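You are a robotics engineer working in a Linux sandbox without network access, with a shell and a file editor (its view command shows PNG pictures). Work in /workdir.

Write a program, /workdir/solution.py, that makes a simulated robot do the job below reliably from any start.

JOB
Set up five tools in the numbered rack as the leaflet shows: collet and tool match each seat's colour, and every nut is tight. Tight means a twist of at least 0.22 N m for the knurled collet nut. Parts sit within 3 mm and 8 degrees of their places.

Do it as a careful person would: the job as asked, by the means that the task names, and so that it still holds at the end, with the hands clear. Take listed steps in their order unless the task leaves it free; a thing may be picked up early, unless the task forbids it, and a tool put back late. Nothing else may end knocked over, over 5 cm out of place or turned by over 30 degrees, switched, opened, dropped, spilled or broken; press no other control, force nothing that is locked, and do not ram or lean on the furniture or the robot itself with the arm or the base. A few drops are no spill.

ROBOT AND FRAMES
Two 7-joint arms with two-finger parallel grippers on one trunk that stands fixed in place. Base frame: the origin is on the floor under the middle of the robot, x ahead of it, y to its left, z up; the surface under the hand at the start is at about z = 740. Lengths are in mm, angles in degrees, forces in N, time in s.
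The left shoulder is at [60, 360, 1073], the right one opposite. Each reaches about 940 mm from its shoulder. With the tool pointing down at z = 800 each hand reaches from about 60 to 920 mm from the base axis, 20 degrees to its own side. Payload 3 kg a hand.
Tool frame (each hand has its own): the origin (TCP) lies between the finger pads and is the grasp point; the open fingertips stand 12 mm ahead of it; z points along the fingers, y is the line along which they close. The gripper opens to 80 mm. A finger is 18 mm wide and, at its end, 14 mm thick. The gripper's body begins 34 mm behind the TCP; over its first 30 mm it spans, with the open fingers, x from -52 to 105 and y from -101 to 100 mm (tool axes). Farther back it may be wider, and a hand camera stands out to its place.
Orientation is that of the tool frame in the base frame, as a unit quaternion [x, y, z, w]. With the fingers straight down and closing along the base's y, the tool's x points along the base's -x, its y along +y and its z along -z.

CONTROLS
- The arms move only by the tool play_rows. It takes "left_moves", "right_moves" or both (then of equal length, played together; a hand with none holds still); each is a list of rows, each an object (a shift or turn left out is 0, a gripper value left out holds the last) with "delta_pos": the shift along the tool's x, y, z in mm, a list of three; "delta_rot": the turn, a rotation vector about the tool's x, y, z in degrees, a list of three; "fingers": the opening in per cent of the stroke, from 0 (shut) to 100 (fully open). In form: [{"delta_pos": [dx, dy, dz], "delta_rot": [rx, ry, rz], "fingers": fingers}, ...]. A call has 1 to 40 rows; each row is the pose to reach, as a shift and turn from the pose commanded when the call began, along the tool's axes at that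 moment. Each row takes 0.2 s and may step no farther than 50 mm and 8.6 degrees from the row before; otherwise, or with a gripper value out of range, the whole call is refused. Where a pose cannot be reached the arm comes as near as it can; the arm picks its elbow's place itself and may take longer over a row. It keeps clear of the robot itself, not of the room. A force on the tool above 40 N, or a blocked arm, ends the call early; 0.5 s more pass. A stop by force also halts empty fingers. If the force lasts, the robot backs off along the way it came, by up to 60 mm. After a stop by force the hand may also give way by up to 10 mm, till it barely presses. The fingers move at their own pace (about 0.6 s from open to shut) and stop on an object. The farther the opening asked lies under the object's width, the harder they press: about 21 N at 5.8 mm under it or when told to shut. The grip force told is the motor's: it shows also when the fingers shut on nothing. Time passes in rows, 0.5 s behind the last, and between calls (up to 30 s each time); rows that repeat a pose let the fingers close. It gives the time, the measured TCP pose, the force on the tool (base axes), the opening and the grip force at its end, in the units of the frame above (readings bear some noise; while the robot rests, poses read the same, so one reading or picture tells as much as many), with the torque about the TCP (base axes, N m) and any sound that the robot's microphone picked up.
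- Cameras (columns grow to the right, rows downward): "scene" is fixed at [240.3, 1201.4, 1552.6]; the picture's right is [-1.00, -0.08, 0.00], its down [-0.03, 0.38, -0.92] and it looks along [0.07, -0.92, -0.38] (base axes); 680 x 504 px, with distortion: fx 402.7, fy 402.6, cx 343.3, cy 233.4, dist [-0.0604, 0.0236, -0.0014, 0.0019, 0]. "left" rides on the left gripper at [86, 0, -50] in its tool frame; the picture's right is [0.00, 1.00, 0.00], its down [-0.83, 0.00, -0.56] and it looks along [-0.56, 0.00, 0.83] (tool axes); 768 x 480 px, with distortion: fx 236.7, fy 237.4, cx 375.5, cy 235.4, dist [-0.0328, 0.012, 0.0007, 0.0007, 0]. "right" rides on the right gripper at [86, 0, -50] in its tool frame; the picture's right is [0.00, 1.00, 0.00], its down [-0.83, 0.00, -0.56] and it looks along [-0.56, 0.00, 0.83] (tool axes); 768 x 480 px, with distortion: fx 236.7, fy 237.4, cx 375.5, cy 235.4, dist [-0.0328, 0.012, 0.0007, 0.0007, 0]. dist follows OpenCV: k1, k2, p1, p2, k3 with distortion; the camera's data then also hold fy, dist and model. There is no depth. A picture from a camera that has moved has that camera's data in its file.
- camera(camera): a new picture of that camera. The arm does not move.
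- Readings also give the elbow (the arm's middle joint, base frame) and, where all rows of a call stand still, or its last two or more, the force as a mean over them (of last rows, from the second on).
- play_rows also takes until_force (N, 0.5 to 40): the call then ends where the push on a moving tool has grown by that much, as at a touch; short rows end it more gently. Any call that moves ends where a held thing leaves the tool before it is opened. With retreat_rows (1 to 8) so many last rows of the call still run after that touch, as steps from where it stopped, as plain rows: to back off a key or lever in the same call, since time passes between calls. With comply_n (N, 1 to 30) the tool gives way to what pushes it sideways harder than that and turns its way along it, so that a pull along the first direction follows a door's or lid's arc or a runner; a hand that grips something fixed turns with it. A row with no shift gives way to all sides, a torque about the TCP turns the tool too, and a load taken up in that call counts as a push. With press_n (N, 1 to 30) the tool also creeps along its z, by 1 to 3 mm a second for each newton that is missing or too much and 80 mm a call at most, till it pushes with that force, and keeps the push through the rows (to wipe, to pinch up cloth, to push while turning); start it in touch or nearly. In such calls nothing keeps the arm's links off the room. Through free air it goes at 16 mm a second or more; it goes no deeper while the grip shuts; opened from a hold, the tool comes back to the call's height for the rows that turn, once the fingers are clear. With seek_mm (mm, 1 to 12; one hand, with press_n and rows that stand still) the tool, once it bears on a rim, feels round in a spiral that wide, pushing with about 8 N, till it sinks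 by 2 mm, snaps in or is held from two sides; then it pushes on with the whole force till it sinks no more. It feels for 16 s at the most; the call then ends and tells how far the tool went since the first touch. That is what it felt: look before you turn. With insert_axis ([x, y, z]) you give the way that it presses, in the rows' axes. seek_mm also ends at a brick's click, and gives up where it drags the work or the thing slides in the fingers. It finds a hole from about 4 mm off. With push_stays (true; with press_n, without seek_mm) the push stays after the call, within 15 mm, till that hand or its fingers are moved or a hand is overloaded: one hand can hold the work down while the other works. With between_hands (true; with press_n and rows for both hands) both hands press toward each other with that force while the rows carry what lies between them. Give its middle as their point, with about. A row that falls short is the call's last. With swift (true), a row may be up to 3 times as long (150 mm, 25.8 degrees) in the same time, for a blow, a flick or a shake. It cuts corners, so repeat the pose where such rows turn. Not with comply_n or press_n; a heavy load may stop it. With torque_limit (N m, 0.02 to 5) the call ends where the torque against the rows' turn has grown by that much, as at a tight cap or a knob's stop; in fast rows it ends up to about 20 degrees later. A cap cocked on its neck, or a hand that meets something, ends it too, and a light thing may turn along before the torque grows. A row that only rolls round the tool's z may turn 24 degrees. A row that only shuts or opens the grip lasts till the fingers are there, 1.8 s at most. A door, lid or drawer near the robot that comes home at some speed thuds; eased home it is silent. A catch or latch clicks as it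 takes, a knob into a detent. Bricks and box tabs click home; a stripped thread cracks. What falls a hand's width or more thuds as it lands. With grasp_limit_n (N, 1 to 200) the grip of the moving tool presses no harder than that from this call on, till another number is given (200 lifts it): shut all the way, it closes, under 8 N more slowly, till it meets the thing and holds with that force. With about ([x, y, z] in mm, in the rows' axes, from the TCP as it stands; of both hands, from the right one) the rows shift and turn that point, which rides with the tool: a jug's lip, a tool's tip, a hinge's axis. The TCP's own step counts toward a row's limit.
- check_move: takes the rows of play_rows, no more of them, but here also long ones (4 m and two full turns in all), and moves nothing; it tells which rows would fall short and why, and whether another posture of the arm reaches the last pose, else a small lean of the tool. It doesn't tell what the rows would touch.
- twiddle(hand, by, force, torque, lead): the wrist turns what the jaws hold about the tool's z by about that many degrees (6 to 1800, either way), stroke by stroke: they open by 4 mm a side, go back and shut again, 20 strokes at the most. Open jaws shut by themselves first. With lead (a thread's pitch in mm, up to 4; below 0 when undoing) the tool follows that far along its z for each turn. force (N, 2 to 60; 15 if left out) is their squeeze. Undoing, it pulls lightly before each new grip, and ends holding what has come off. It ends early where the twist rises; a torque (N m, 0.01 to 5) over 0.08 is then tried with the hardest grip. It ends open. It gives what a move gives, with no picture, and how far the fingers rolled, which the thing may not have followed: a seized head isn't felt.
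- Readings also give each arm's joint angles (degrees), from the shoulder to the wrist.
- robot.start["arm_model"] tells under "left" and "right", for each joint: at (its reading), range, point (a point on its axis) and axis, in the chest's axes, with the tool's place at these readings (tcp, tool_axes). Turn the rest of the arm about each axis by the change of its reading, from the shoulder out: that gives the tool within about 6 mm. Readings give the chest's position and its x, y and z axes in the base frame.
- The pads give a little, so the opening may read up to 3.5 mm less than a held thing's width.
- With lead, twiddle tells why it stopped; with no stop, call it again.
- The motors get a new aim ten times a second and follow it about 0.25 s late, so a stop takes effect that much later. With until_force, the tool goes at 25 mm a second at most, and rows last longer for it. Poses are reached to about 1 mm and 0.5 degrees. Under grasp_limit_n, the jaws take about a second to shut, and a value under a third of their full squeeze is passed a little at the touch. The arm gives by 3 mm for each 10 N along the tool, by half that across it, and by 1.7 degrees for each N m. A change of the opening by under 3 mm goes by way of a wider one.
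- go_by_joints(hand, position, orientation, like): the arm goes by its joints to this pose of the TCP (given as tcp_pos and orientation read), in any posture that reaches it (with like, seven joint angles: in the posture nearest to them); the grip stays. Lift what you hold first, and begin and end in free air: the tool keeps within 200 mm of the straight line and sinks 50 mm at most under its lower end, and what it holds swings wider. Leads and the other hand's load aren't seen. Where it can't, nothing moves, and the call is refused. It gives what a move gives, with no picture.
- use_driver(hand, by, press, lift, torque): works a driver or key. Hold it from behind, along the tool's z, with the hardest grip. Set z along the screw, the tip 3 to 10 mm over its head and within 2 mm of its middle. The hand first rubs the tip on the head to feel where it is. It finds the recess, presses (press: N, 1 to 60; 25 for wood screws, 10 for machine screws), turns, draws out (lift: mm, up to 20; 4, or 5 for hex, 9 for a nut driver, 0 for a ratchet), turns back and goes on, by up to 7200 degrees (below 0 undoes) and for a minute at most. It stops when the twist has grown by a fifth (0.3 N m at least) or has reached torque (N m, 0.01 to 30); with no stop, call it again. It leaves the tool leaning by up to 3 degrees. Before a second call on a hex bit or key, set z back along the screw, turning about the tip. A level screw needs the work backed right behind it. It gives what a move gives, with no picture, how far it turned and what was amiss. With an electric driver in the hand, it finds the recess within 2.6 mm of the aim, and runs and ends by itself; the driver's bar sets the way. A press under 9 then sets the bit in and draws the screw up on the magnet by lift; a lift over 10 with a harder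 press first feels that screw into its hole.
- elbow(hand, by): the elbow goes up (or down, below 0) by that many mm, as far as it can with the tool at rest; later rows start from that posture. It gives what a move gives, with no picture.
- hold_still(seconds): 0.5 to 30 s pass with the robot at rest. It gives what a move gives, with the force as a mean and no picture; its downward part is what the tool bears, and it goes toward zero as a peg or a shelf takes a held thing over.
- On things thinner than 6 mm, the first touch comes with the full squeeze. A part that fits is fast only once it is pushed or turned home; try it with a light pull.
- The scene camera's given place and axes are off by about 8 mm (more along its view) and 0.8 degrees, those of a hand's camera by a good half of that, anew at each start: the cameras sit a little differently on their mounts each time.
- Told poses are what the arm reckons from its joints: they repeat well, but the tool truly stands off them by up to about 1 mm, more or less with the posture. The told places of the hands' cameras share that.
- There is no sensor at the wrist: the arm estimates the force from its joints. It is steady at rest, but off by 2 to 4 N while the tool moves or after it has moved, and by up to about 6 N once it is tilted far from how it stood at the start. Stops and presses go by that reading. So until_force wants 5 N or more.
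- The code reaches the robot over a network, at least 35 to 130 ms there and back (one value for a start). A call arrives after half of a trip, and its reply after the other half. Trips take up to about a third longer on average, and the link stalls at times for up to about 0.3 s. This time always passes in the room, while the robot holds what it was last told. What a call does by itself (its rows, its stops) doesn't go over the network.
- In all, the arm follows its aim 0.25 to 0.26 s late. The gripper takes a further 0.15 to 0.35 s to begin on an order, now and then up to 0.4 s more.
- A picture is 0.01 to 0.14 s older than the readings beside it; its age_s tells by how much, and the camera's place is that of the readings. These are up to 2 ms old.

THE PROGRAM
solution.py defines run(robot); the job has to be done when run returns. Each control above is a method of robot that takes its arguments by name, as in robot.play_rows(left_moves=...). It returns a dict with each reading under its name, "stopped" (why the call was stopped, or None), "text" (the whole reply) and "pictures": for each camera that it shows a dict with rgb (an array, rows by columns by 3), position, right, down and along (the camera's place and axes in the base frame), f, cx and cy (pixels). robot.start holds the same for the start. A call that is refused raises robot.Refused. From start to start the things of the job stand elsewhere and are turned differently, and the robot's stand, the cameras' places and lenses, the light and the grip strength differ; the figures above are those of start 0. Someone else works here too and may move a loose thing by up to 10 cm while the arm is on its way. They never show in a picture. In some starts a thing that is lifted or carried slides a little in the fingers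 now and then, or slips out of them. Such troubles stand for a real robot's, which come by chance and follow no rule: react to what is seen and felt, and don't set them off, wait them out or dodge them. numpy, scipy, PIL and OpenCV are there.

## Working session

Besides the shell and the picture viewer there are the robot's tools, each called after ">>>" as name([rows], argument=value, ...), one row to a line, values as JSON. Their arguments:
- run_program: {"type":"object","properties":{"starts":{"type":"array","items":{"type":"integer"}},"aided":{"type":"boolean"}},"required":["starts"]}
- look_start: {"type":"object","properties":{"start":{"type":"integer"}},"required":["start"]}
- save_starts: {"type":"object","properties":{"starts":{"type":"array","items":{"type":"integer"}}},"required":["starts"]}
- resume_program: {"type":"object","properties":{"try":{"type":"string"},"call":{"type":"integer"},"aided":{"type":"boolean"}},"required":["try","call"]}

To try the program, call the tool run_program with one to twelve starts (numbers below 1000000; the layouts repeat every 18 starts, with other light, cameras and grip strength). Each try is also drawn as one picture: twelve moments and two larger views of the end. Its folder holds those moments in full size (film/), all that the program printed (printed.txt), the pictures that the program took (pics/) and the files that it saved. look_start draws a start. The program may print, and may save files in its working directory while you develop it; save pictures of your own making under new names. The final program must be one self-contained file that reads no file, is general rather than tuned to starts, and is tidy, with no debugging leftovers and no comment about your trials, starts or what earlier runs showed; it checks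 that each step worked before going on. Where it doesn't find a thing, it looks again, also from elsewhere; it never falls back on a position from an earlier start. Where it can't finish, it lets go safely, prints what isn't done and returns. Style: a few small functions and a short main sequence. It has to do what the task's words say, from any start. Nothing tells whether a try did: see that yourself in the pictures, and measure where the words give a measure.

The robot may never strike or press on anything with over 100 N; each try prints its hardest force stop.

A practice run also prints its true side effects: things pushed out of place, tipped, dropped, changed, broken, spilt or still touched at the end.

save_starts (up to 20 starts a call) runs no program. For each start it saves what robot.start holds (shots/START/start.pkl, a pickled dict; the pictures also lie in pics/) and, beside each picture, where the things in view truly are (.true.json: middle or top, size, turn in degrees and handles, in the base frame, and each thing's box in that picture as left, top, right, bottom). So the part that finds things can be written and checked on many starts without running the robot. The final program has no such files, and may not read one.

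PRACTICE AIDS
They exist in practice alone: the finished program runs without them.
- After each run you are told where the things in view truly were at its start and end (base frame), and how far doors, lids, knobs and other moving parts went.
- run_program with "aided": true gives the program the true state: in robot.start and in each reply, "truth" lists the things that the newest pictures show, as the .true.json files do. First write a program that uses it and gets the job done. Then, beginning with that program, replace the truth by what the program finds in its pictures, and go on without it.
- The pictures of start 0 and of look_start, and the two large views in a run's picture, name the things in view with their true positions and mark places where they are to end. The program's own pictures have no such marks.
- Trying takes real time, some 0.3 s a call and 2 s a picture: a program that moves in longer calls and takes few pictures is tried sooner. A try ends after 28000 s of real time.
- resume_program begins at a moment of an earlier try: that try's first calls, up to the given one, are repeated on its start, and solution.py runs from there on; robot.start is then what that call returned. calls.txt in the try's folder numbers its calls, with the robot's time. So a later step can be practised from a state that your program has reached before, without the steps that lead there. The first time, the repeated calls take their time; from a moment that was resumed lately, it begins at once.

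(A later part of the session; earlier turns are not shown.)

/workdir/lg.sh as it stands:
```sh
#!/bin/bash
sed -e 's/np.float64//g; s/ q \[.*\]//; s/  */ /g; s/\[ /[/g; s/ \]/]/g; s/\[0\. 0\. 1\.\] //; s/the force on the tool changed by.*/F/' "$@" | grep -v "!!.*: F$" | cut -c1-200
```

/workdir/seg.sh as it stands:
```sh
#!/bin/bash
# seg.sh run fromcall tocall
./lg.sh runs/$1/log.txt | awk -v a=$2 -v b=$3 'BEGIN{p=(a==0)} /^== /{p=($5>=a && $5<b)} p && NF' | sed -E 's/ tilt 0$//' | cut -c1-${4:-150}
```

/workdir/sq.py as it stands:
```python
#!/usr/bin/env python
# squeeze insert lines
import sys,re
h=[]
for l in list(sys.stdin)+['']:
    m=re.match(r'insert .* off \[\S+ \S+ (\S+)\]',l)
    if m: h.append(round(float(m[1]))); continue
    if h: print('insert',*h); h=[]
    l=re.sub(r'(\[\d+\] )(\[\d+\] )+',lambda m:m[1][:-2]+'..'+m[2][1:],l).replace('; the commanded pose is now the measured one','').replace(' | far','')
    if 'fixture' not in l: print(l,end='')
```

View /workdir/v/a.png

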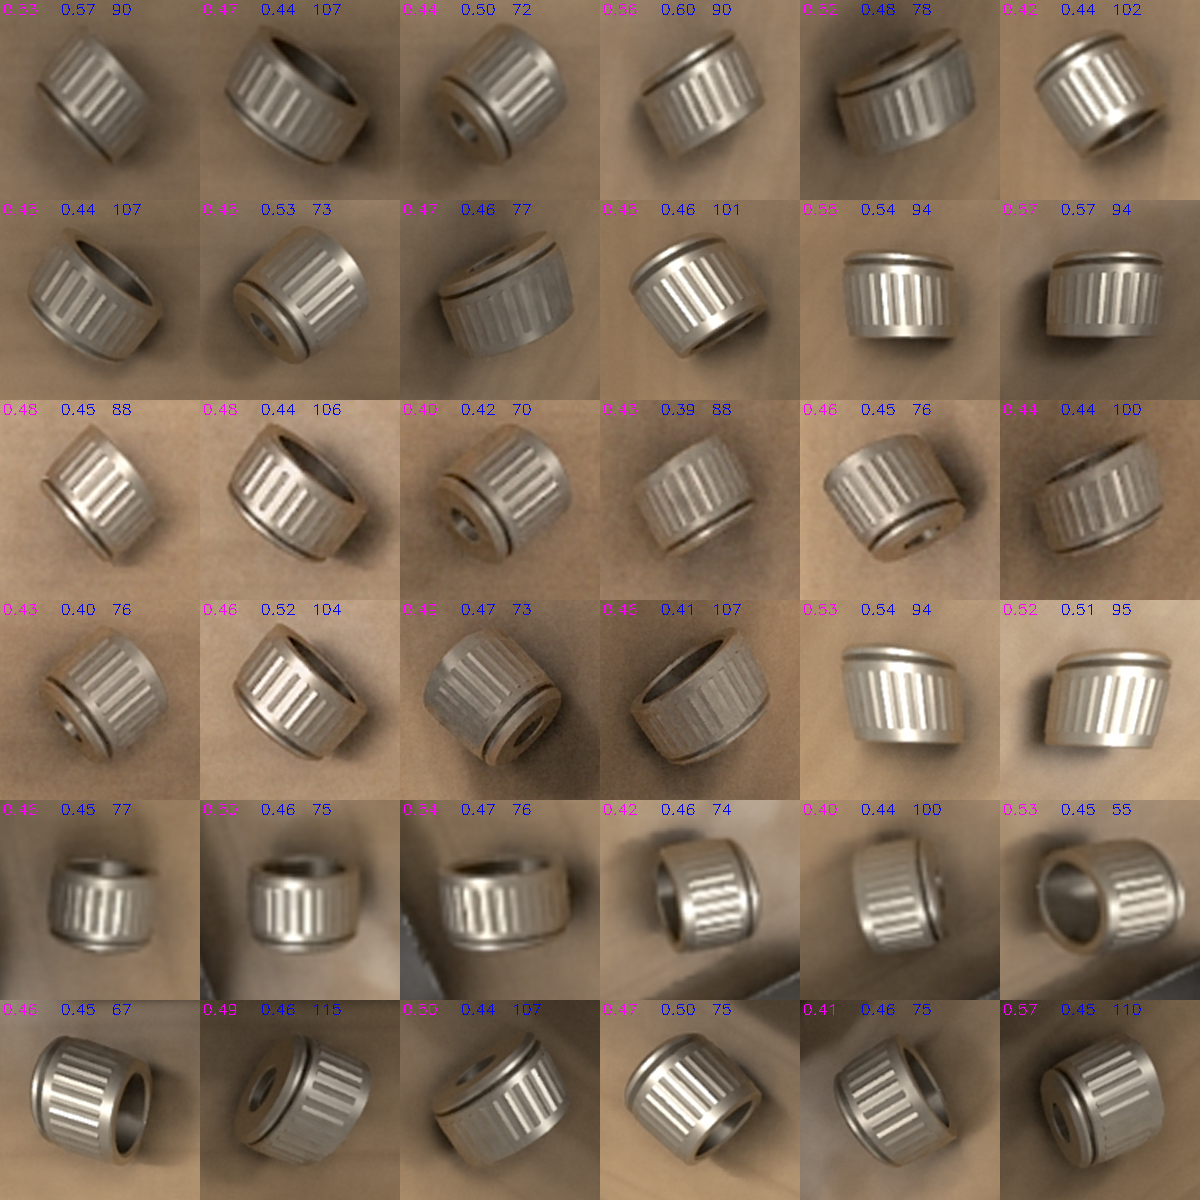

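```bash
cd /workdir && ./seg.sh 032_start81 169 470 170 | ./sq.py | grep -v "^hint\|examined$\|^slot\|^turned\|^top" | cut -c1-200; echo;  ./seg.sh 032_start79 557 640 170 | ./sq.py
```

```text
== fit_holder yellow call 169 t 329 real 304
[171..173] inspect holder [669.92 101.56 762.91] [0.48 -0.88 0.01] 0.71 moved [0.64 0.43 -0.01] | err [-0.1 1.6 0.9] tilt 90
take holder left width 18+11 gap 17.8 lean -0 skew -1.00 cost 3.5 off [0.38 1.36 -0.53] z [-0.3 -0.16 -0.94]
[186..188] inspect holder [697.93 214.23 762.86] [0.99 0.15 0.02] 0.73 moved [0.25 -0.13 -0.13] | err [-1.1 0.2 0.9] tilt 90
take holder left width 18+11 gap 17.8 lean -0 skew -1.00 cost 4.2 off [0.53 -0.29 -0.35] z [0.03 -0.17 -0.98]
yellow seat: the holder slipped out of the fingers
== fit_holder yellow call 197 t 380 real 343
[199..209] hint holder [515.82 -74.34 760.51] [0.26 -0.93 0.26] 0.86 0.86 | err [-0.2 0.7 -0.5] tilt 75
 TRUTH [([379, 38, 762], 90, -90.0), ([516, -75, 761], 75, 13.0)]
[211..213] inspect holder [380.13 38.69 762.91] [0.01 -1. 0.01] 0.73 moved [6.13 -1.31 -0.09] | err [1.1 0.7 0.9] tilt 90
take holder left width 24+11 gap 24.8 lean -50 skew 0.00 cost 3.0 off [0.35 -0.18 0.06] z [-0.01 0.63 -0.77]
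 !! [219] play_rows {'stopped': 'stopped in row 11 (left hand): the held thing left the tool; the commanded pose is now the'}
yellow seat: the holder slipped out of the fingers
== fit_holder yellow call 220 t 413 real 374
[225..235] hint holder [295.73 -75.76 760.69] [-0.35 -0.9 0.25] 0.83 0.83 | err [1.7 1.2 0.7] tilt 76
 TRUTH [([294, -77, 760], 76, -111.0), ([516, -75, 761], 75, 13.0)]
[237..239] inspect holder [295.8 -75.99 760.65] [-0.34 -0.91 0.25] 0.71 moved [0.08 -0.22 -0.03] | err [1.8 1. 0.7] tilt 76
take holder left width 24+11 gap 24.8 lean -70 skew 0.00 cost 7.8 off [0.28 -0.42 0.34] z [-0.39 0.29 -0.87]
 !! [245] play_rows {'stopped': 'stopped in row 8 (left hand): the held thing left the tool; the commanded pose is now the ', 'heard': 'thud, thud'}
yellow seat: the holder slipped out of the fingers
== fit_holder yellow call 246 t 458 real 415
[248..258] hint holder [261.74 -39.39 799.21] [0.3 0.09 0.95] 0.43 0.43
[297..303] examined [553.38 5.07 832.45] [0.28 0.92 0.27] 0.43 | err [-26.6 29.1 25.5]
[313..319] examined [540.11 -81.48 835.75] [-0.73 -0.68 -0.03] 0.47 | err [-39.9 16.5 28.8]
 TRUTH [([771, -43, 21], 75, 136.0), ([516, -75, 761], 75, 13.0)]
[321..323] inspect holder [514.47 -74.97 760.61] [0.25 -0.93 0.25] 0.72 moved [-1.35 -0.63 0.1] | err [-1.5 0. -0.4] tilt 75
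take holder right width 18+11 gap 17.8 lean -0 skew -1.00 cost 5.8 off [0.81 6.05 -0.43] z [0.33 0.09 -0.94]
[338..340] inspect holder [375.34 31.97 760.47] [-0.01 0.96 0.26] 0.72 moved [1.34 -8.03 -2.53] | err [-0.7 -2. -0.5] tilt 75
take holder right width 24+11 gap 24.8 lean -10 skew 0.00 cost 1.2 off [0.71 0.18 -0.48] z [0.01 -0.9 -0.43]
DROP holder [374.8 64.8 814.7]
yellow seat: the holder slipped out of the fingers
== fit_holder yellow call 347 t 622 real 588
[349..359] hint holder [416.32 12.86 760.67] [0.35 0.9 0.25] 0.80 0.80 | err [-1.7 -1.1 0.7] tilt 76
[399..405] examined [559.42 113.22 833.13] [-0.27 0.94 0.21] 0.41
[423..425] !! [426] play_rows {'right hand out of reach, approached as far as the arm can': 'row 9 (row 9: the arm would meet the other arm; short by 0.0 mm and 4.0 degr
 TRUTH [([771, -43, 21], 75, 136.0), ([418, 14, 760], 76, -110.0)]
[438..440] inspect holder [417.44 11.85 760.39] [0.34 0.9 0.27] 0.67 moved [1.12 -1. -0.28] | err [-0.6 -2.1 0.4] tilt 76
take holder right width 24+11 gap 24.8 lean -30 skew 0.00 cost 4.2 off [0.29 0.97 -0.72] z [-0.09 -0.72 -0.69]
[447] hold holder 0.71 lean -30.0 -14.0 [-2.19 0. 1.62] gap 24.4 | err [0.1 0.3 -1.5] tilt 25
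[449] hold holder 0.74 lean -14.0 -14.3 [-2.3 0. 0.98] gap 24.4 | err [-0.1 0.9 -1.5] tilt 2
insert -1
[455] slot [-0.75 -0.75 0.] 166.5 0.45630905
== fit_holder red call 465 t 813 real 812
 TRUTH [([771, -43, 21], 75, 136.0)]
[567..573] examined [599.99 -43.48 833.51] [-0.34 -0.89 0.29] 0.44 | err [20. -19.5 26.5]
last resort [599.99 -43.48 833.51] 0.43500722191675134
 TRUTH [([771, -43, 21], 75, 136.0)]
[592..594] inspect holder [596.56 -45.35 834.34] [-0.37 -0.88 0.3] 0.40 moved [-3.42 -1.87 0.84] | err [16.6 -21.4 27.3]
red seat: the holder is not where it was seen

== fit_collet red call 557 t 1052 real 1045
[559..561] inspect red collet [666.8 55.54 756.] 0.88 moved [0.22 0.37 0.] | err [-0.2 -0.5 0.]
take red collet left width 18+11 gap 18.0 lean 0 skew 0.00 cost 0.3 off [0.4 -0.16 0.3] z [0. 0. -1.]
 !! [568] play_rows {'heard': 'thud'}
DROP red collet [595.8 246.4 946.]
red seat: the red collet slipped out of the fingers
== fit_collet red call 569 t 1074 real 1073
top False [0.25 -0.25 -4.9]
[574..584] hint red collet [644.91 266.48 749.35] [0.39 0.92 0.02] 0.91 0.91 | err [-0.1 -0.5 0.3] tilt 85
 TRUTH [([645, 267, 749], 85, -31.0)]
[586..588] inspect red collet [645.38 266.71 748.83] [0.39 0.91 0.09] 0.83 moved [0.47 0.22 -0.52] | err [0.4 -0.3 -0.2] tilt 85
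dislodge red collet credit 0.83
red seat: the fingers can't get at the red collet
== fit_collet red call 588 t 1114 real 1115
top False [0.05 0.55 -5.8]
[593..603] hint red collet [644.44 266.86 749.14] [0.41 0.91 0.05] 0.89 0.79 | err [-0.6 -0.1 0.1] tilt 85
 TRUTH [([645, 267, 749], 85, -31.0)]
[605..607] inspect red collet [645.39 266.89 748.87] [0.4 0.91 0.09] 0.83 moved [0.94 0.03 -0.27] | err [0.4 -0.1 -0.1] tilt 85
dislodge red collet credit 0.73
red seat: the fingers can't get at the red collet
== fit_collet red call 607 t 1151 real 1152
[609..619] hint red collet [644.36 267.04 749.13] [0.41 0.91 0.05] 0.90 0.70 | err [-0.6 0. 0.1] tilt 85
 TRUTH [([645, 267, 749], 85, -31.0)]
[621..623] inspect red collet [644.85 266.48 748.92] [0.4 0.91 0.08] 0.84 moved [0.49 -0.56 -0.21] | err [-0.1 -0.5 -0.1] tilt 85
dislodge red collet credit 0.64
red seat: the fingers can't get at the red collet
== fit_collet red call 623 t 1179 real 1186
[625..635] hint red collet [654.4 288.93 749.19] [-0.38 -0.92 0.04] 0.64 0.64 | err [9.4 21.9 0.2] tilt 85
 TRUTH [([645, 267, 749], 85, -31.0)]
[637..639] inspect red collet [654.46 288.8 748.97] [-0.4 -0.92 0.07] 0.64 moved [0.06 -0.13 -0.22] | err [9.5 21.8 -0.] tilt 85
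dislodge red collet credit 0.64
red seat: the fingers can't get at the red collet
== fit_collet red call 639 t 1206 real 1226
top False [0.25 -0.05 -5.4]
[644..654] hint red collet [644.28 266.83 749.13] [0.39 0.92 0.05] 0.90 0.60 | err [-0.7 -0.2 0.1] tilt 85
[656..662] examined [644.86 266.71 748.97] [0.39 0.92 0.07] 0.82 | err [-0.1 -0.3 -0.] tilt 85
 TRUTH [([645, 267, 749], 85, -31.0)]
[664..666] inspect red collet [644.45 266.51 748.93] [0.41 0.91 0.08] 0.83 moved [-0.41 -0.2 -0.04] | err [-0.5 -0.5 -0.1] tilt 85
dislodge red collet credit 0.53
red seat: the fingers can't get at the red collet
```

```bash
cd /workdir && F='^hint\|examined$\|^slot\|^turned\|TRUTH\|^stroke'; (./seg.sh 032_start81 1297 1380 170; ./seg.sh 032_start81 1644 2100 170;  ./seg.sh 032_start83 196 230 170; ./seg.sh 032_start83 269 490 170;  ./seg.sh 032_start83 658 750 170; ./seg.sh 032_start78 629 759 170;./seg.sh 032_start78 803 868 170) | ./sq.py | grep -v "$F" | sed -E 's/^\[[0-9.]*\] //' | grep -v "^hint" | cut -c1-150
```

```text
== fit_tool white call 1297 t 2259 real 2343
inspect white tool [558.6 -251.39 781.5] 0.63 moved [0.56 -1.43 0.] | err [-0.4 -0.4 0.5]
take white tool right width 10+11 gap 9.2 lean 0 skew 0.00 cost 0.2 off [-0.4 -0.21 0.3] z [0. 0. -1.]
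DROP white tool [558.1 -251.4 862.6]
white seat: the white tool slipped out of the fingers
== fit_tool white call 1308 t 2275 real 2358
examined [557.12 -218.09 765.04] [-0.05 1. -0.06] 0.55 | err [-0.9 0.9 0.] tilt 90
inspect white tool [556.89 -218.22 766.82] [-0.03 0.99 -0.11] 0.68 moved [-0.22 -0.13 1.78] | err [-1.1 0.8 1.8] tilt 90
take white tool right width 10+11 gap 8.5 lean -90 skew 0.00 cost 9.2 off [0.01 0.8 -1.1] z [0. -0. -1.]
white seat: the white tool can't be put there as it lies in the fingers
== fit_tool white call 1345 t 2332 real 2424
top False [-0.32 0.06 -5.3]
inspect white tool [427.42 -1.75 745.45] [-0.7 0.71 -0.01] 0.66 moved [0.08 -0.54 -0.97] | err [-2.6 0.2 0.5] tilt 90
take white tool right width 10+11 gap 8.5 lean -80 skew 0.00 cost 6.3 off [0.32 -0.14 1.15] z [0.12 -0.12 -0.98]
insert -1
top True [0.78 -0.34 -0.1]
== fit_nut yellow call 1644 t 2963 real 3147
inspect nut [445.76 -317.13 752.] [0. 0. -1.] 0.70 moved [0.95 -0.65 0.]
take nut right width 34+11 gap 33.3 lean -135 skew 0.00 cost 6.6 off [-0.22 -0.19 -0.2] z [-0.66 -0.24 -0.71]
DROP nut [443.1 -295.1 827.]
yellow seat: the nut slipped out of the fingers
== fit_nut yellow call 1656 t 2988 real 3169
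examined [471.64 -295.84 757.81] [0.83 0.55 -0.1] 0.61
inspect nut [569.15 -384.48 752.] [0. 0. -1.] 0.70 moved [0.66 -0.18 0.] | err [-0.9 -0.5 0.] tilt 180
take nut right width 34+11 gap 32.6 lean -135 skew 0.00 cost 6.7 off [-0.11 -0.06 0.62] z [-0.7 -0.12 -0.71]
examined [424.55 -6.37 757.41] [0.72 0.69 -0.05] 0.59 | err [-0.5 -1.4 0.4] tilt 90
inspect nut [473.4 -296.11 757.43] [0.81 0.58 -0.05] 0.57 moved [1.76 -0.27 -0.37]
take nut right width 34+11 gap 32.9 lean -60 skew 0.00 cost 8.0 off [0.39 -0.72 -0.35] z [-0.41 -0.29 -0.87]
yellow seat: the nut can't be put there as it lies in the fingers
== fit_nut yellow call 1726 t 3121 real 3362
top False [0.63 0.26 -4.8]
examined [463.56 68.93 757.65] [-1. -0. -0.08] 0.61
inspect nut [424.3 -6.74 757.2] [0.65 0.76 0.06] 0.51 moved [-0.25 -0.37 -0.21] | err [-0.7 -1.7 0.2] tilt 90
take nut right width 34+11 gap 32.6 lean -90 skew 0.00 cost 4.8 off [-0.22 0.51 -0.] z [-0. -0. -1.]
examined [375.29 68.36 757.17] [-0. -1. -0.02] 0.64 | err [-0.7 -1.6 1.2] tilt 90
inspect nut [381.17 69.93 757.73] [-0.03 -1. -0.09] 0.51 moved [5.88 1.57 0.57] | err [5.2 -0.1 1.7] tilt 90
yellow seat: the nut is not where it was seen
== fit_nut yellow call 1791 t 3253 real 3513
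examined [376.72 68.14 756.88] [-0.02 -1. 0.03] 0.59 | err [0.7 -1.9 0.9] tilt 90
inspect nut [380.97 69.6 757.55] [-0.02 -1. -0.07] 0.51 moved [4.25 1.46 0.67] | err [5. -0.4 1.6] tilt 90
take nut left width 33+11 gap 32.2 lean -50 skew 0.00 cost 8.4 off [-0.19 -0.71 -0.45] z [0.02 0.69 -0.72]
insert 17 17 17 17 17 17 17 17 17 17 17 17 17 17 17 16 17 16 16 17 16 16 16 16 16 16 18 18 18 18 18 18 61 18 18 18 18 18 18 18 61 18 60 17 17
yellow seat: the nut does not go in
== fit_nut yellow call 1964 t 3586 real 3911
examined [421.82 -11.56 757.1] [0.06 1. 0.05] 0.57 | err [0.8 0.4 0.1] tilt 90
inspect nut [418.9 -11.99 756.8] [-0.03 1. 0.02] 0.55 moved [-2.92 -0.43 -0.31] | err [-2.1 0. -0.2] tilt 90
inspect nut [421.22 -11.59 756.93] [0. 1. 0.01] 0.49 moved [2.32 0.4 0.14] | err [0.2 0.4 -0.1] tilt 90
take nut left width 33+11 gap 32.2 lean -50 skew 0.00 cost 7.2 off [0.12 -0.47 -0.59] z [-0. -0.64 -0.77]
insert 5
All five tools are set up and their nuts are tight.
end t 3772 real 4133 cpu 584
== fit_holder red call 196 t 379 real 350
inspect holder [666.99 -10.72 762.87] [-0.98 0.2 0.02] 0.71 moved [1.32 1.03 -0.64] | err [1. 0.3 0.9] tilt 90
red seat: the hand met something on its way to the holder
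== fit_holder red call 204 t 394 real 363
inspect holder [666.1 -10.39 764.26] [-0.98 0.21 -0.05] 0.71 moved [-0.89 0.33 1.39] | err [1.1 -0.4 2.3] tilt 90
take holder right width 46+11 gap 45.8 lean -120 skew 0.00 cost 7.7 off [0.66 -0.42 0.02] z [-0.44 0.1 -0.89]
inspect holder [374.42 98.11 763.02] [-0. 1. -0.] 0.78 moved [0.42 2.11 0.02] | err [0.4 0.1 1.] tilt 90
take holder right width 24+11 gap 24.9 lean -40 skew 0.00 cost 2.5 off [-0.12 -0.42 -0.02] z [0. -0.77 -0.64]
hold holder 0.68 lean -40.0 -17.7 [-2.91 0. 3.04] gap 24.4 | err [0.8 0.4 -1.] tilt 18
hold holder 0.72 lean -17.7 -18.6 [-3.34 0. 2.57] gap 24.4 | err [0.8 -0.5 0.5]
insert -1
slot [-2.25 -0.5 0.] 168.0 0.5826665
top False [-0.1 0.68 2.6]
== fit_collet blue call 269 t 520 real 475
inspect blue collet [490.96 33.04 756.] 0.89 moved [1.15 0.21 0.] | err [1. 0. 0.]
take blue collet right width 18+11 gap 18.1 lean 0 skew 0.00 cost 0.2 off [-0.04 -0.14 0.] z [0. 0. -1.]
DROP blue collet [507.8 -49. 870.4]
blue seat: the blue collet slipped out of the fingers
== fit_collet blue call 281 t 540 real 494
inspect blue collet [495.25 -17.61 749.5] [0.88 0.48 -0.] 0.87 moved [0.32 0.25 -0.31] | err [0.3 -0.6 0.5] tilt 85
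take blue collet right width 17+15 gap 17.8 lean -112 skew 0.26 cost 4.9 off [-0.05 -0.33 0.34] z [0.36 0.09 -0.93]
inspect blue collet [403.96 14.67 751.55] [0.78 0.6 -0.18] 0.81 moved [0.04 -0.47 0.98] | err [-0. -1.3 2.6] tilt 86
take blue collet right width 18+11 gap 17.8 lean -65 skew 0.00 cost 7.4 off [0.07 -0.22 0.01] z [-0.34 -0.26 -0.91]
insert 9 9 9 9 9 9 9 9 10 10 8 8 9 8 10 10 8 8 9 9 9 9 8 9 9 9 9 10 10 10 8 10 10 9 9 10 10 8 8 10 10 9 9 10 7
blue seat: the blue collet does not go in
== fit_collet blue call 474 t 818 real 856
top False [0.14 -0.62 -5.1]
inspect blue collet [424.51 16.27 749.32] [-0.71 0.71 0.03] 0.86 moved [-1.15 1.04 -0.34] | err [0.5 0.3 0.3] tilt 85
take blue collet right width 18+11 gap 17.8 lean -65 skew 0.00 cost 6.4 off [-0.11 -0.18 0.04] z [0.3 -0.3 -0.91]
insert 0
top True [-0.16 0.28 0.9]
== fit_tool blue call 658 t 1182 real 1241
inspect blue tool [751.89 -302.3 781.5] 0.81 moved [0.53 -0.51 0.] | err [0.9 -1.3 0.5]
take blue tool right width 7+11 gap 6.4 lean 0 skew 0.00 cost 0.2 off [-0.56 -0.18 0.7] z [0. 0. -1.]
DROP blue tool [764.8 -150.5 864.6]
blue seat: the blue tool slipped out of the fingers
== fit_tool blue call 670 t 1200 real 1261
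inspect blue tool [778.6 -158.88 743.5] [-0.27 0.96 -0.] 0.83 moved [-0.41 -0.85 -0.18] | err [0.6 0.1 -0.5] tilt 90
take blue tool right width 6+16 gap 0.0 lean 105 skew -0.26 cost 4.6 off [2.09 1.59 -5.01] z [-0. 0.26 -0.97]
blue seat: the fingers did not get hold of the blue tool
== fit_tool blue call 694 t 1251 real 1307
top False [-0.06 0.08 -4.9]
inspect blue tool [792. -158.33 743.73] [-0.07 1. -0.01] 0.83 moved [-0.38 -0.76 0.04] | err [1. -0.3 -0.3] tilt 90
take blue tool right width 7+11 gap 5.8 lean 120 skew 0.00 cost 10.0 off [0.17 0.32 0.43] z [-0.03 0.5 -0.87]
inspect blue tool [417.41 38.44 743.72] [-1. -0. -0.01] 0.81 moved [0.52 0.02 0.13] | err [-0.6 -0.6 -0.3] tilt 90
take blue tool right width 7+11 gap 5.4 lean 70 skew 0.00 cost 6.6 off [0.21 0.52 0.2] z [0.34 0. -0.94]
insert 0
top True [1.14 -0.82 0.3]
== fit_tool white call 629 t 1182 real 1176
inspect white tool [609.11 -201.12 781.5] 0.58 moved [-0.06 0.35 0.] | err [0.1 -0.1 0.5]
take white tool left width 10+11 gap 9.2 lean 0 skew 0.00 cost 0.8 off [-0.82 -0.48 -0.4] z [0. 0. -1.]
DROP white tool [549.4 -95. 879.8]
white seat: the white tool slipped out of the fingers
== fit_tool white call 641 t 1202 real 1197
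inspect white tool [558.42 25.48 745.01] [-0.63 0.78 -0.] 0.67 moved [-1.68 1.81 -2.16] | err [-1.6 1.5 0.] tilt 90
take white tool right width 9+20 gap 9.0 lean -43 skew -0.50 cost 7.3 off [2.31 -0.75 -3.73] z [0.68 -0.26 -0.68]
 !! [665] play_rows {'stopped': 'stopped in row 3 (right hand): the held thing left the tool; the commanded pose is now the'}
white seat: the white tool slipped out of the fingers
== fit_tool white call 666 t 1252 real 1249
top False [0.86 0.13 -4.6]
inspect white tool [561.25 30.63 745.63] [-0.61 0.79 -0.02] 0.74 moved [-0.12 0.17 -0.73] | err [-0.8 0.6 0.6] tilt 90
take white tool right width 9+33 gap 0.0 lean 63 skew 0.71 cost 10.5 off [-5.56 1.71 -5.94] z [0.45 -0.06 -0.89]
white seat: the fingers did not get hold of the white tool
== fit_tool white call 694 t 1314 real 1301
inspect white tool [556.38 36.53 745.91] [-0.74 0.67 -0.03] 0.67 moved [-0.53 -0.42 0.64] | err [-1.6 0.5 0.9] tilt 90
take white tool right width 9+20 gap 8.5 lean -43 skew -0.50 cost 8.1 off [-0.07 -1.05 -1.] z [0.72 -0.15 -0.68]
inspect white tool [413.86 23.5 745.12] [-0.98 0.22 0.] 0.67 moved [0.04 -0.49 -0.09] | err [-1.1 -0.5 0.1] tilt 90
take white tool right width 10+11 gap 8.5 lean -80 skew 0.00 cost 6.7 off [-0.7 0.23 0.36] z [0.17 -0.04 -0.98]
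insert 0
top True [1.06 0.03 0.5]
== fit_tool green call 803 t 1532 real 1482
inspect green tool [753.5 -202.27 781.5] 0.76 moved [0.21 -0.54 0.] | err [0.5 -1.3 0.5]
take green tool right width 12+11 gap 11.5 lean 0 skew 0.00 cost 0.3 off [-0.39 -0.2 0.5] z [0. 0. -1.]
DROP green tool [753. -201.7 850.]
green seat: the green tool slipped out of the fingers
== fit_tool green call 814 t 1548 real 1500
inspect green tool [752.76 -201.3 781.5] 0.73 moved [-0.25 0.93 0.] | err [-0.2 -0.3 0.5]
take green tool right width 12+11 gap 11.5 lean 0 skew 0.00 cost 2.2 off [-0.58 -0.29 0.] z [0. 0. -1.]
insert 0
top False [0.25 0.43 0.2]
green seat: the green tool is not in its place
== fit_tool green call 845 t 1611 real 1560
top True [0.15 -0.17 0.1]
== fit_tool yellow call 848 t 1620 real 1567
inspect yellow tool [657.69 -202.15 781.5] 0.69 moved [0.57 -0.67 0.] | err [0.7 -1.1 0.5]
take yellow tool right width 6+11 gap 5.2 lean 0 skew 0.00 cost 0.4 off [0.19 0.05 -0.3] z [0. 0. -1.]
insert 1
top True [1.64 -0.17 0.]
```

```bash
cd /workdir && wc -l src/* && cat src/a_head.py src/b_shapes.py src/c_view.py
```

```text
   60 src/a_head.py
  145 src/b_shapes.py
   97 src/c_view.py
  259 src/d_fixtures.py
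  131 src/e_parts.py
  275 src/f_arm.py
  225 src/g_plan.py
  162 src/h_look.py
  310 src/i_job.py
 1664 total
"""Set up five tools in the numbered rack: holders, then collets, then tools, then nuts, done up tight.

Lengths are in mm and angles in degrees; places are in the base frame unless said otherwise.
"""
import contextlib
import functools
import itertools
from dataclasses import dataclass, replace

import cv2
import numpy as np
from scipy import ndimage
from scipy.optimize import approx_fprime, least_squares
from scipy.spatial import cKDTree
from scipy.spatial.transform import Rotation, Slerp

X, Y, Z = np.eye(3)
TABLE = 740.0


# ---------------------------------------------------------------- geometry

def norm(v):
    return np.linalg.norm(v, axis=-1)


def unit(v):
    return v / np.maximum(norm(v), 1e-9)[..., None]


def turn(axis, degrees):
    return Rotation.from_rotvec(np.multiply.outer(np.radians(degrees), axis)).as_matrix()


def rotvec(matrix):
    return np.degrees(Rotation.from_matrix(matrix).as_rotvec())


def down(yaw=0.0, pitch=0.0):
    """Tool axes with the fingers down; a positive pitch leans the fingers toward the camera's side."""
    return turn(Z, yaw) @ np.diag([-1.0, 1.0, -1.0]) @ turn(Y, pitch)


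def lattice(xs, ys, zs):
    return np.stack(np.meshgrid(xs, ys, zs, indexing="ij"), -1).astype(float)


def circle(radius, count):
    angles = np.arange(count) * 2 * np.pi / count
    return radius * np.c_[np.cos(angles), np.sin(angles), np.zeros(count)]


def frames(axes, toward):
    """Frames, as rows, with z along the axes and x as near to a given way as can be."""
    side = unit(np.cross(axes, toward))
    return np.stack([np.cross(side, axes), side, axes], -2)


def disc(radius):
    return np.uint8(np.hypot(*np.ogrid[-radius:radius + 1, -radius:radius + 1]) < radius + 0.5)


# ---------------------------------------------------------------- what the things look like

WOOD = np.array([0.60, 0.46, 0.34])
SHANKS = {"red": 8, "yellow": 6, "green": 12, "blue": 7, "white": 10}
FLUTES = {"red": "mirror", "yellow": "mirror", "green": "mirror", "blue": "black", "white": "black"}
MATERIALS = [*SHANKS, "steel", "slate", "black", "wood", "mirror"]
RACK_TOP = TABLE + 72
SEATS = lattice([0], np.arange(2, -3, -1) * 74, [0]).reshape(-1, 3)  # from the middle of the rack's top
LABELS = SEATS + [-32.8, 21.5, 0]
HOLES = lattice(np.arange(-2, 3) * 48, [-25], [0]).reshape(-1, 3)  # from the middle of the top of the tools' stand
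RANDOM = np.random.default_rng(0)


@dataclass
class Fit:
    """How a part goes into its place."""
    home: float  # the height of its middle over the rack's top
    rim: float  # how far above that it first can meet something
    rest: float  # how far above that it rests till it is turned
    slack: float  # how much higher than meant it may be let go
    hover: float = 8.0  # how far above the rim it is brought, as it may have slid down in the fingers


class Shape:
    """A turned part. Its profile runs from the bottom round the outside into the bore: (height, radius, material)."""

    def __init__(self, name, profile, mark, rests, fit):
        self.name, self.profile, self.fit = name, profile, fit
        self.mark = mark  # its most telling patch: material, height, size
        self.rests = rests  # the tilts at which it can lie
        self.heights, self.radii = np.array([row[:2] for row in profile], float).T
        self.half = self.heights.max()
        self.cloud = self.surface(2.0)[0]
        self.core = np.linspace(-0.7, 0.7, 9) * self.half
        self.core_radii = np.array([norm(self.cloud[abs(self.cloud[:, 2] - height) < 2, :2]).max() for height in self.core])

    def surface(self, step):
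        points, labels = [], []
        for (h0, r0, _), (h1, r1, material) in itertools.pairwise(self.profile):
            for h, r in np.linspace((h0, r0), (h1, r1), int(np.hypot(h1 - h0, r1 - r0) / step) + 2):
                points.append(circle(r, int(2 * np.pi * r / step) + 1) + h * Z)
                labels += [MATERIALS.index(material)] * len(points[-1])
        return np.vstack(points), np.array(labels)

    def depth(self, axes):
        """How far below its middle the part reaches."""
        up = np.clip(axes[..., 2:], -1, 1)
        return (self.radii * np.sqrt(1 - up ** 2) - self.heights * up).max(-1)

    def oddness(self, axes):
        """How unusual it is for the part to rest with its axis so, from 0 to 1."""
        tilts = np.degrees(np.arccos(np.clip(axes[..., 2:], -1, 1)))
        return (abs(tilts - (0, *self.rests)).min(-1) / 15 - 0.2).clip(0, 1)

    def sketches(self):
        """The sketches for every 6 degrees between the part's axis and the line of sight."""
        cell = norm(self.cloud).max() / 70
        points, labels = self.surface(cell / 2)
        rings = [circle(radius, 300) + height * Z for height, radius in zip(self.heights, self.radii)]
        flanks = [points[points[:, 1] == 0] @ turn(Z, angle) for angle in (90, -90)]
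        sides = (sketch(points, labels, np.vstack(rings + flanks), angle, cell) for angle in range(0, 181, 6))
        return [np.array(column) for column in zip(*sides)]


def sketch(points, labels, curves, angle, cell):
    """What shows of a surface from one side: patches and their materials, edges with their normals and materials."""
    def cells(places):
        return tuple((np.rint(places @ frame[:, :2] / cell).astype(int) + 80).T)

    def spread(weights, pairs):
        total = np.cumsum(weights * (np.arange(161) >= 80))
        rows, columns = np.divmod(np.searchsorted(total, (np.arange(pairs) + RANDOM.random(pairs)) / pairs * total[-1]), 161)
        return np.tile(rows, 2), np.tile(columns, 2)

    def mirrored(vectors):
        return np.float32(vectors * np.repeat([[1, 1, 1], [1, -1, 1]], len(vectors) // 2, 0))

    frame = turn(Y, angle)
    order = np.argsort(points @ frame[:, 2])
    nearest = np.full((161, 161), -1)
    nearest[cells(points[order])] = order
    image, depth = np.where(nearest < 0, -1, labels[nearest]), np.where(nearest < 0, -99, points[nearest] @ frame[:, 2])
    normals, share, rim = np.zeros(image.shape + (3,)), np.zeros(image.shape), np.zeros(image.shape, bool)
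    for label in np.unique(image)[1:]:
        patch = ndimage.binary_opening(image == label)
        slope = np.stack(np.gradient(cv2.GaussianBlur(patch.astype(float), None, 2)), -1)
        normals[patch] = -unit(slope[patch]) @ frame.T[:2]
        rim |= patch & ~ndimage.binary_erosion(patch)
        share[patch] = 3 if MATERIALS[label] in SHANKS else 0.5 if MATERIALS[label] == "mirror" else 1
    inner, edge = spread(share * ~rim, 24), spread(share * rim, 52)
    curves = curves[curves @ frame[:, 2] > ndimage.minimum_filter(depth, 3)[cells(curves)] - cell]
    edges = curves[cKDTree(curves @ frame[:, :2] / cell + 80).query(np.transpose(edge) + normals[edge] @ frame[:, :2] / 2)[1]]
    return mirrored(points[nearest[inner]]), image[inner], mirrored(edges), mirrored(normals[edge]), image[edge]


def collet_shape(colour):
    bore = SHANKS[colour] / 2 + 0.2
    profile = [(-10, 0, ""), (-10, bore, "black"), (-16, bore, "black"), (-16, 6.5, "mirror"), (7, 9.5, "mirror"),
               (8, 8.8, "mirror"), (16, 8.8, colour), (16, bore, colour), (0, bore, "black"), (0, 0, "black")]
    return Shape(f"{colour} collet", profile, (colour, 14, 7), (0, 83, 180), Fit(50, 22, 0, 6))


def tool_shape(colour):
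    radius, flutes = SHANKS[colour] / 2, FLUTES[colour]
    profile = [(-37.5, 0, ""), (-37.5, radius, "mirror"), (-1, radius, "mirror"), (9, radius, colour),
               (12, radius, "mirror"), (36, radius, flutes), (37.5, 0, flutes)]
    return Shape(f"{colour} tool", profile, (colour, 4, 4), (90,), Fit(71.5, 32, 0, 22, 24))


HOLDER = Shape("holder", [(-61, 0, ""), (-61, 4, "black"), (-56, 5.2, "black"), (-53, 3, "black"), (-46, 3, "black"),
                          (-46, 7.5, "black"), (-43, 8.2, "black"), (6.5, 15.9, "steel"), (6.5, 23, "black"),
                          (24.5, 23, "black"), (24.5, 12, "black"), (48.5, 12, "black"), (61.5, 12.4, "mirror"),
                          (61.5, 10, "black"), (40, 7, "black"), (40, 0, "black")],
               ("black", 20, 14), (0, 15, 76, 90, 180), Fit(-5, 73, 7, 18))
NUT = Shape("nut", [(6, 0, ""), (6, 6.8, "wood"), (6, 13, "mirror"), (-12, 13, "mirror"), (-12, 16.5, "steel"),
                    (9, 17, "mirror"), (12, 14.5, "mirror"), (12, 6.8, "steel"), (7, 6.8, "black"), (7, 0, "black")],
            ("steel", 12, 11), (0, 90, 180), Fit(58, 62.5, 4.5, 5))
COLLETS = {colour: collet_shape(colour) for colour in SHANKS}
TOOLS = {colour: tool_shape(colour) for colour in SHANKS}


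@dataclass(eq=False)
class Part:
    shape: Shape
    middle: np.ndarray
    axis: np.ndarray
    score: float = 1.0

    def at(self, height):
        return self.middle + height * self.axis

    def above(self, rise):
        return replace(self, middle=self.middle + rise * Z)

    def in_stand(self):
        return self.shape in TOOLS.values() and self.axis[2] > 0.99

    def cloud(self):
        return self.middle + self.shape.cloud @ frames(self.axis, X + 0.1 * Y)

    def core(self):
        return self.at(self.shape.core[:, None])


# ---------------------------------------------------------------- pictures

class View:
    """A hand camera's picture, corrected for its mount and its colour cast, with each pixel's likely material."""

    def __init__(self, picture, mount, gain):
        self.picture = picture
        self.remount(mount)
        log = np.log(picture["rgb"] * gain + 0.02).astype(np.float32)
        looks = materials(cv2.GaussianBlur(log, None, 0.6))
        light = log.mean(2, keepdims=True)
        vivid = log + 2 * cv2.GaussianBlur(log - light, None, 0.6) / (1 + (0.15 / np.exp(light)) ** 2)
        self.tones = np.uint8((50 * vivid + 200).clip(0, 255))  # 50 steps to a factor of e
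        self.materials = np.uint8(255 * np.vstack([looks[material] for material in MATERIALS]))
        self.clear = np.zeros(log.shape[:2], np.uint8)  # where the gripper hides nothing
        self.clear[3:285, 3:-3] = 1

    def remount(self, mount):
        told = np.array([self.picture[axis] for axis in ("right", "down", "along")]).T
        self.axes = told @ turn(mount[3:], 1)
        self.eye = self.picture["position"] + told @ mount[:3]

    def unmask(self, palm, *fingers):
        """Open the view between and beside the fingers, given by their points, down to the edge of the palm."""
        self.clear[3:int(self.pixels(palm)[0, 1]), 3:-3] = 1
        for finger in fingers:
            cv2.fillConvexPoly(self.clear, cv2.convexHull(np.int32(self.pixels(finger).round())), 0)

    def pixels(self, points):
        f, fy, cx, cy = (float(self.picture[name]) for name in ("f", "fy", "cx", "cy"))
        k1, k2, p1, p2, k3 = map(float, self.picture["dist"])
        local = (np.float32(points) - np.float32(self.eye)) @ np.float32(self.axes)
        depth = np.maximum(local[..., 2], 1)
        x, y = local[..., 0] / depth, local[..., 1] / depth
        r = np.minimum(x * x + y * y, 5)
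        scale = 1 + r * (k1 + r * (k2 + r * k3)) + 2 * (p1 * y + p2 * x)
        return np.stack([f * (x * scale + p2 * r) + cx, fy * (y * scale + p1 * r) + cy], -1)

    def log_colour(self, pixels):
        return sample(self.tones, pixels) / np.float32(50)

    def looks_like(self, material, pixels):
        """How much pixels look like a material, given by its name or by a number for each pixel."""
        number = MATERIALS.index(material) if isinstance(material, str) else material
        return sample(self.materials, pixels + np.float32(np.multiply.outer(number, [0, len(self.tones)]))) / np.float32(255)

    def bare(self, pixels):
        """How plainly pixels show the bench's wood or the tape on it."""
        return sample(self.clear, pixels) * np.minimum(self.looks_like("wood", pixels) + self.looks_like("yellow", pixels), 1)


def materials(log):
    """How much each pixel looks like each material, from 0 to 1."""
    def over(value, limit, softness=0.05):
        return 0.5 + 0.5 * np.tanh((value - limit) / (2 * softness))

    light = np.exp(log).mean(2)
    redness, blueness = log[..., 0] - log[..., 1], log[..., 2] - log[..., 1]
    grey = over(0.19, np.hypot(redness - 0.05, blueness + 0.04), 0.02)
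    wood = over(0.2, np.hypot(redness - 0.3, blueness + 0.38), 0.02) * over(light, 0.11, 0.015)
    lit, area = (cv2.GaussianBlur(image, None, 25) + 0.02 for image in (wood * light / 0.48, wood))
    light = light / (lit / area) ** 0.8  # the wood nearby tells how deep the shade is
    return {"red": over(redness, 0.6) * over(blueness, -0.5) * over(light, 0.12, 0.02),
            "yellow": over(-0.75, blueness) * over(0.42, redness, 0.02) * over(light, 0.2, 0.02),
            "green": over(-0.12, redness) * over(-0.2, blueness),
            "blue": over(-0.1, redness) * over(blueness, 0.17),
            "white": grey * over(light, 0.42),
            "steel": grey * over(light, 0.27, 0.03),
            "slate": grey * over(0.45, light, 0.03),
            "mirror": 0.5 + 0.5 * grey * over(light, 0.2, 0.03),
            "black": over(0.22, light, 0.025),
            "wood": wood}


def colour_gain(pictures):
    """The gain per colour that gives the bench's wood its usual look."""
    return WOOD / np.median(np.vstack([picture["rgb"][:285:4, ::4].reshape(-1, 3) for picture in pictures]), 0)


def sample(image, pixels):
    """Bilinear values of an image at any array of pixel places; 0 outside it."""
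    flat = pixels.reshape(-1, 2)
    padded = np.pad(flat, ((0, -len(flat) % 512), (0, 0))).reshape(-1, 512, 2)
    values = cv2.remap(image, padded, None, cv2.INTER_LINEAR).reshape((-1,) + image.shape[2:])
    return values[:len(flat)].reshape(pixels.shape[:-1] + image.shape[2:])


def fused(views, material, points):
    """How much points in space look like a material, trusting most the views from right above them."""
    total, weights = np.zeros(points.shape[:-1], np.float32), 1e-3
    for view in views:
        pixels = view.pixels(points)
        weight = sample(view.clear, pixels) * unit(np.float32(view.eye - points))[..., 2] ** 8
        total, weights = total + weight * view.looks_like(material, pixels), weights + weight
    return total / weights
```

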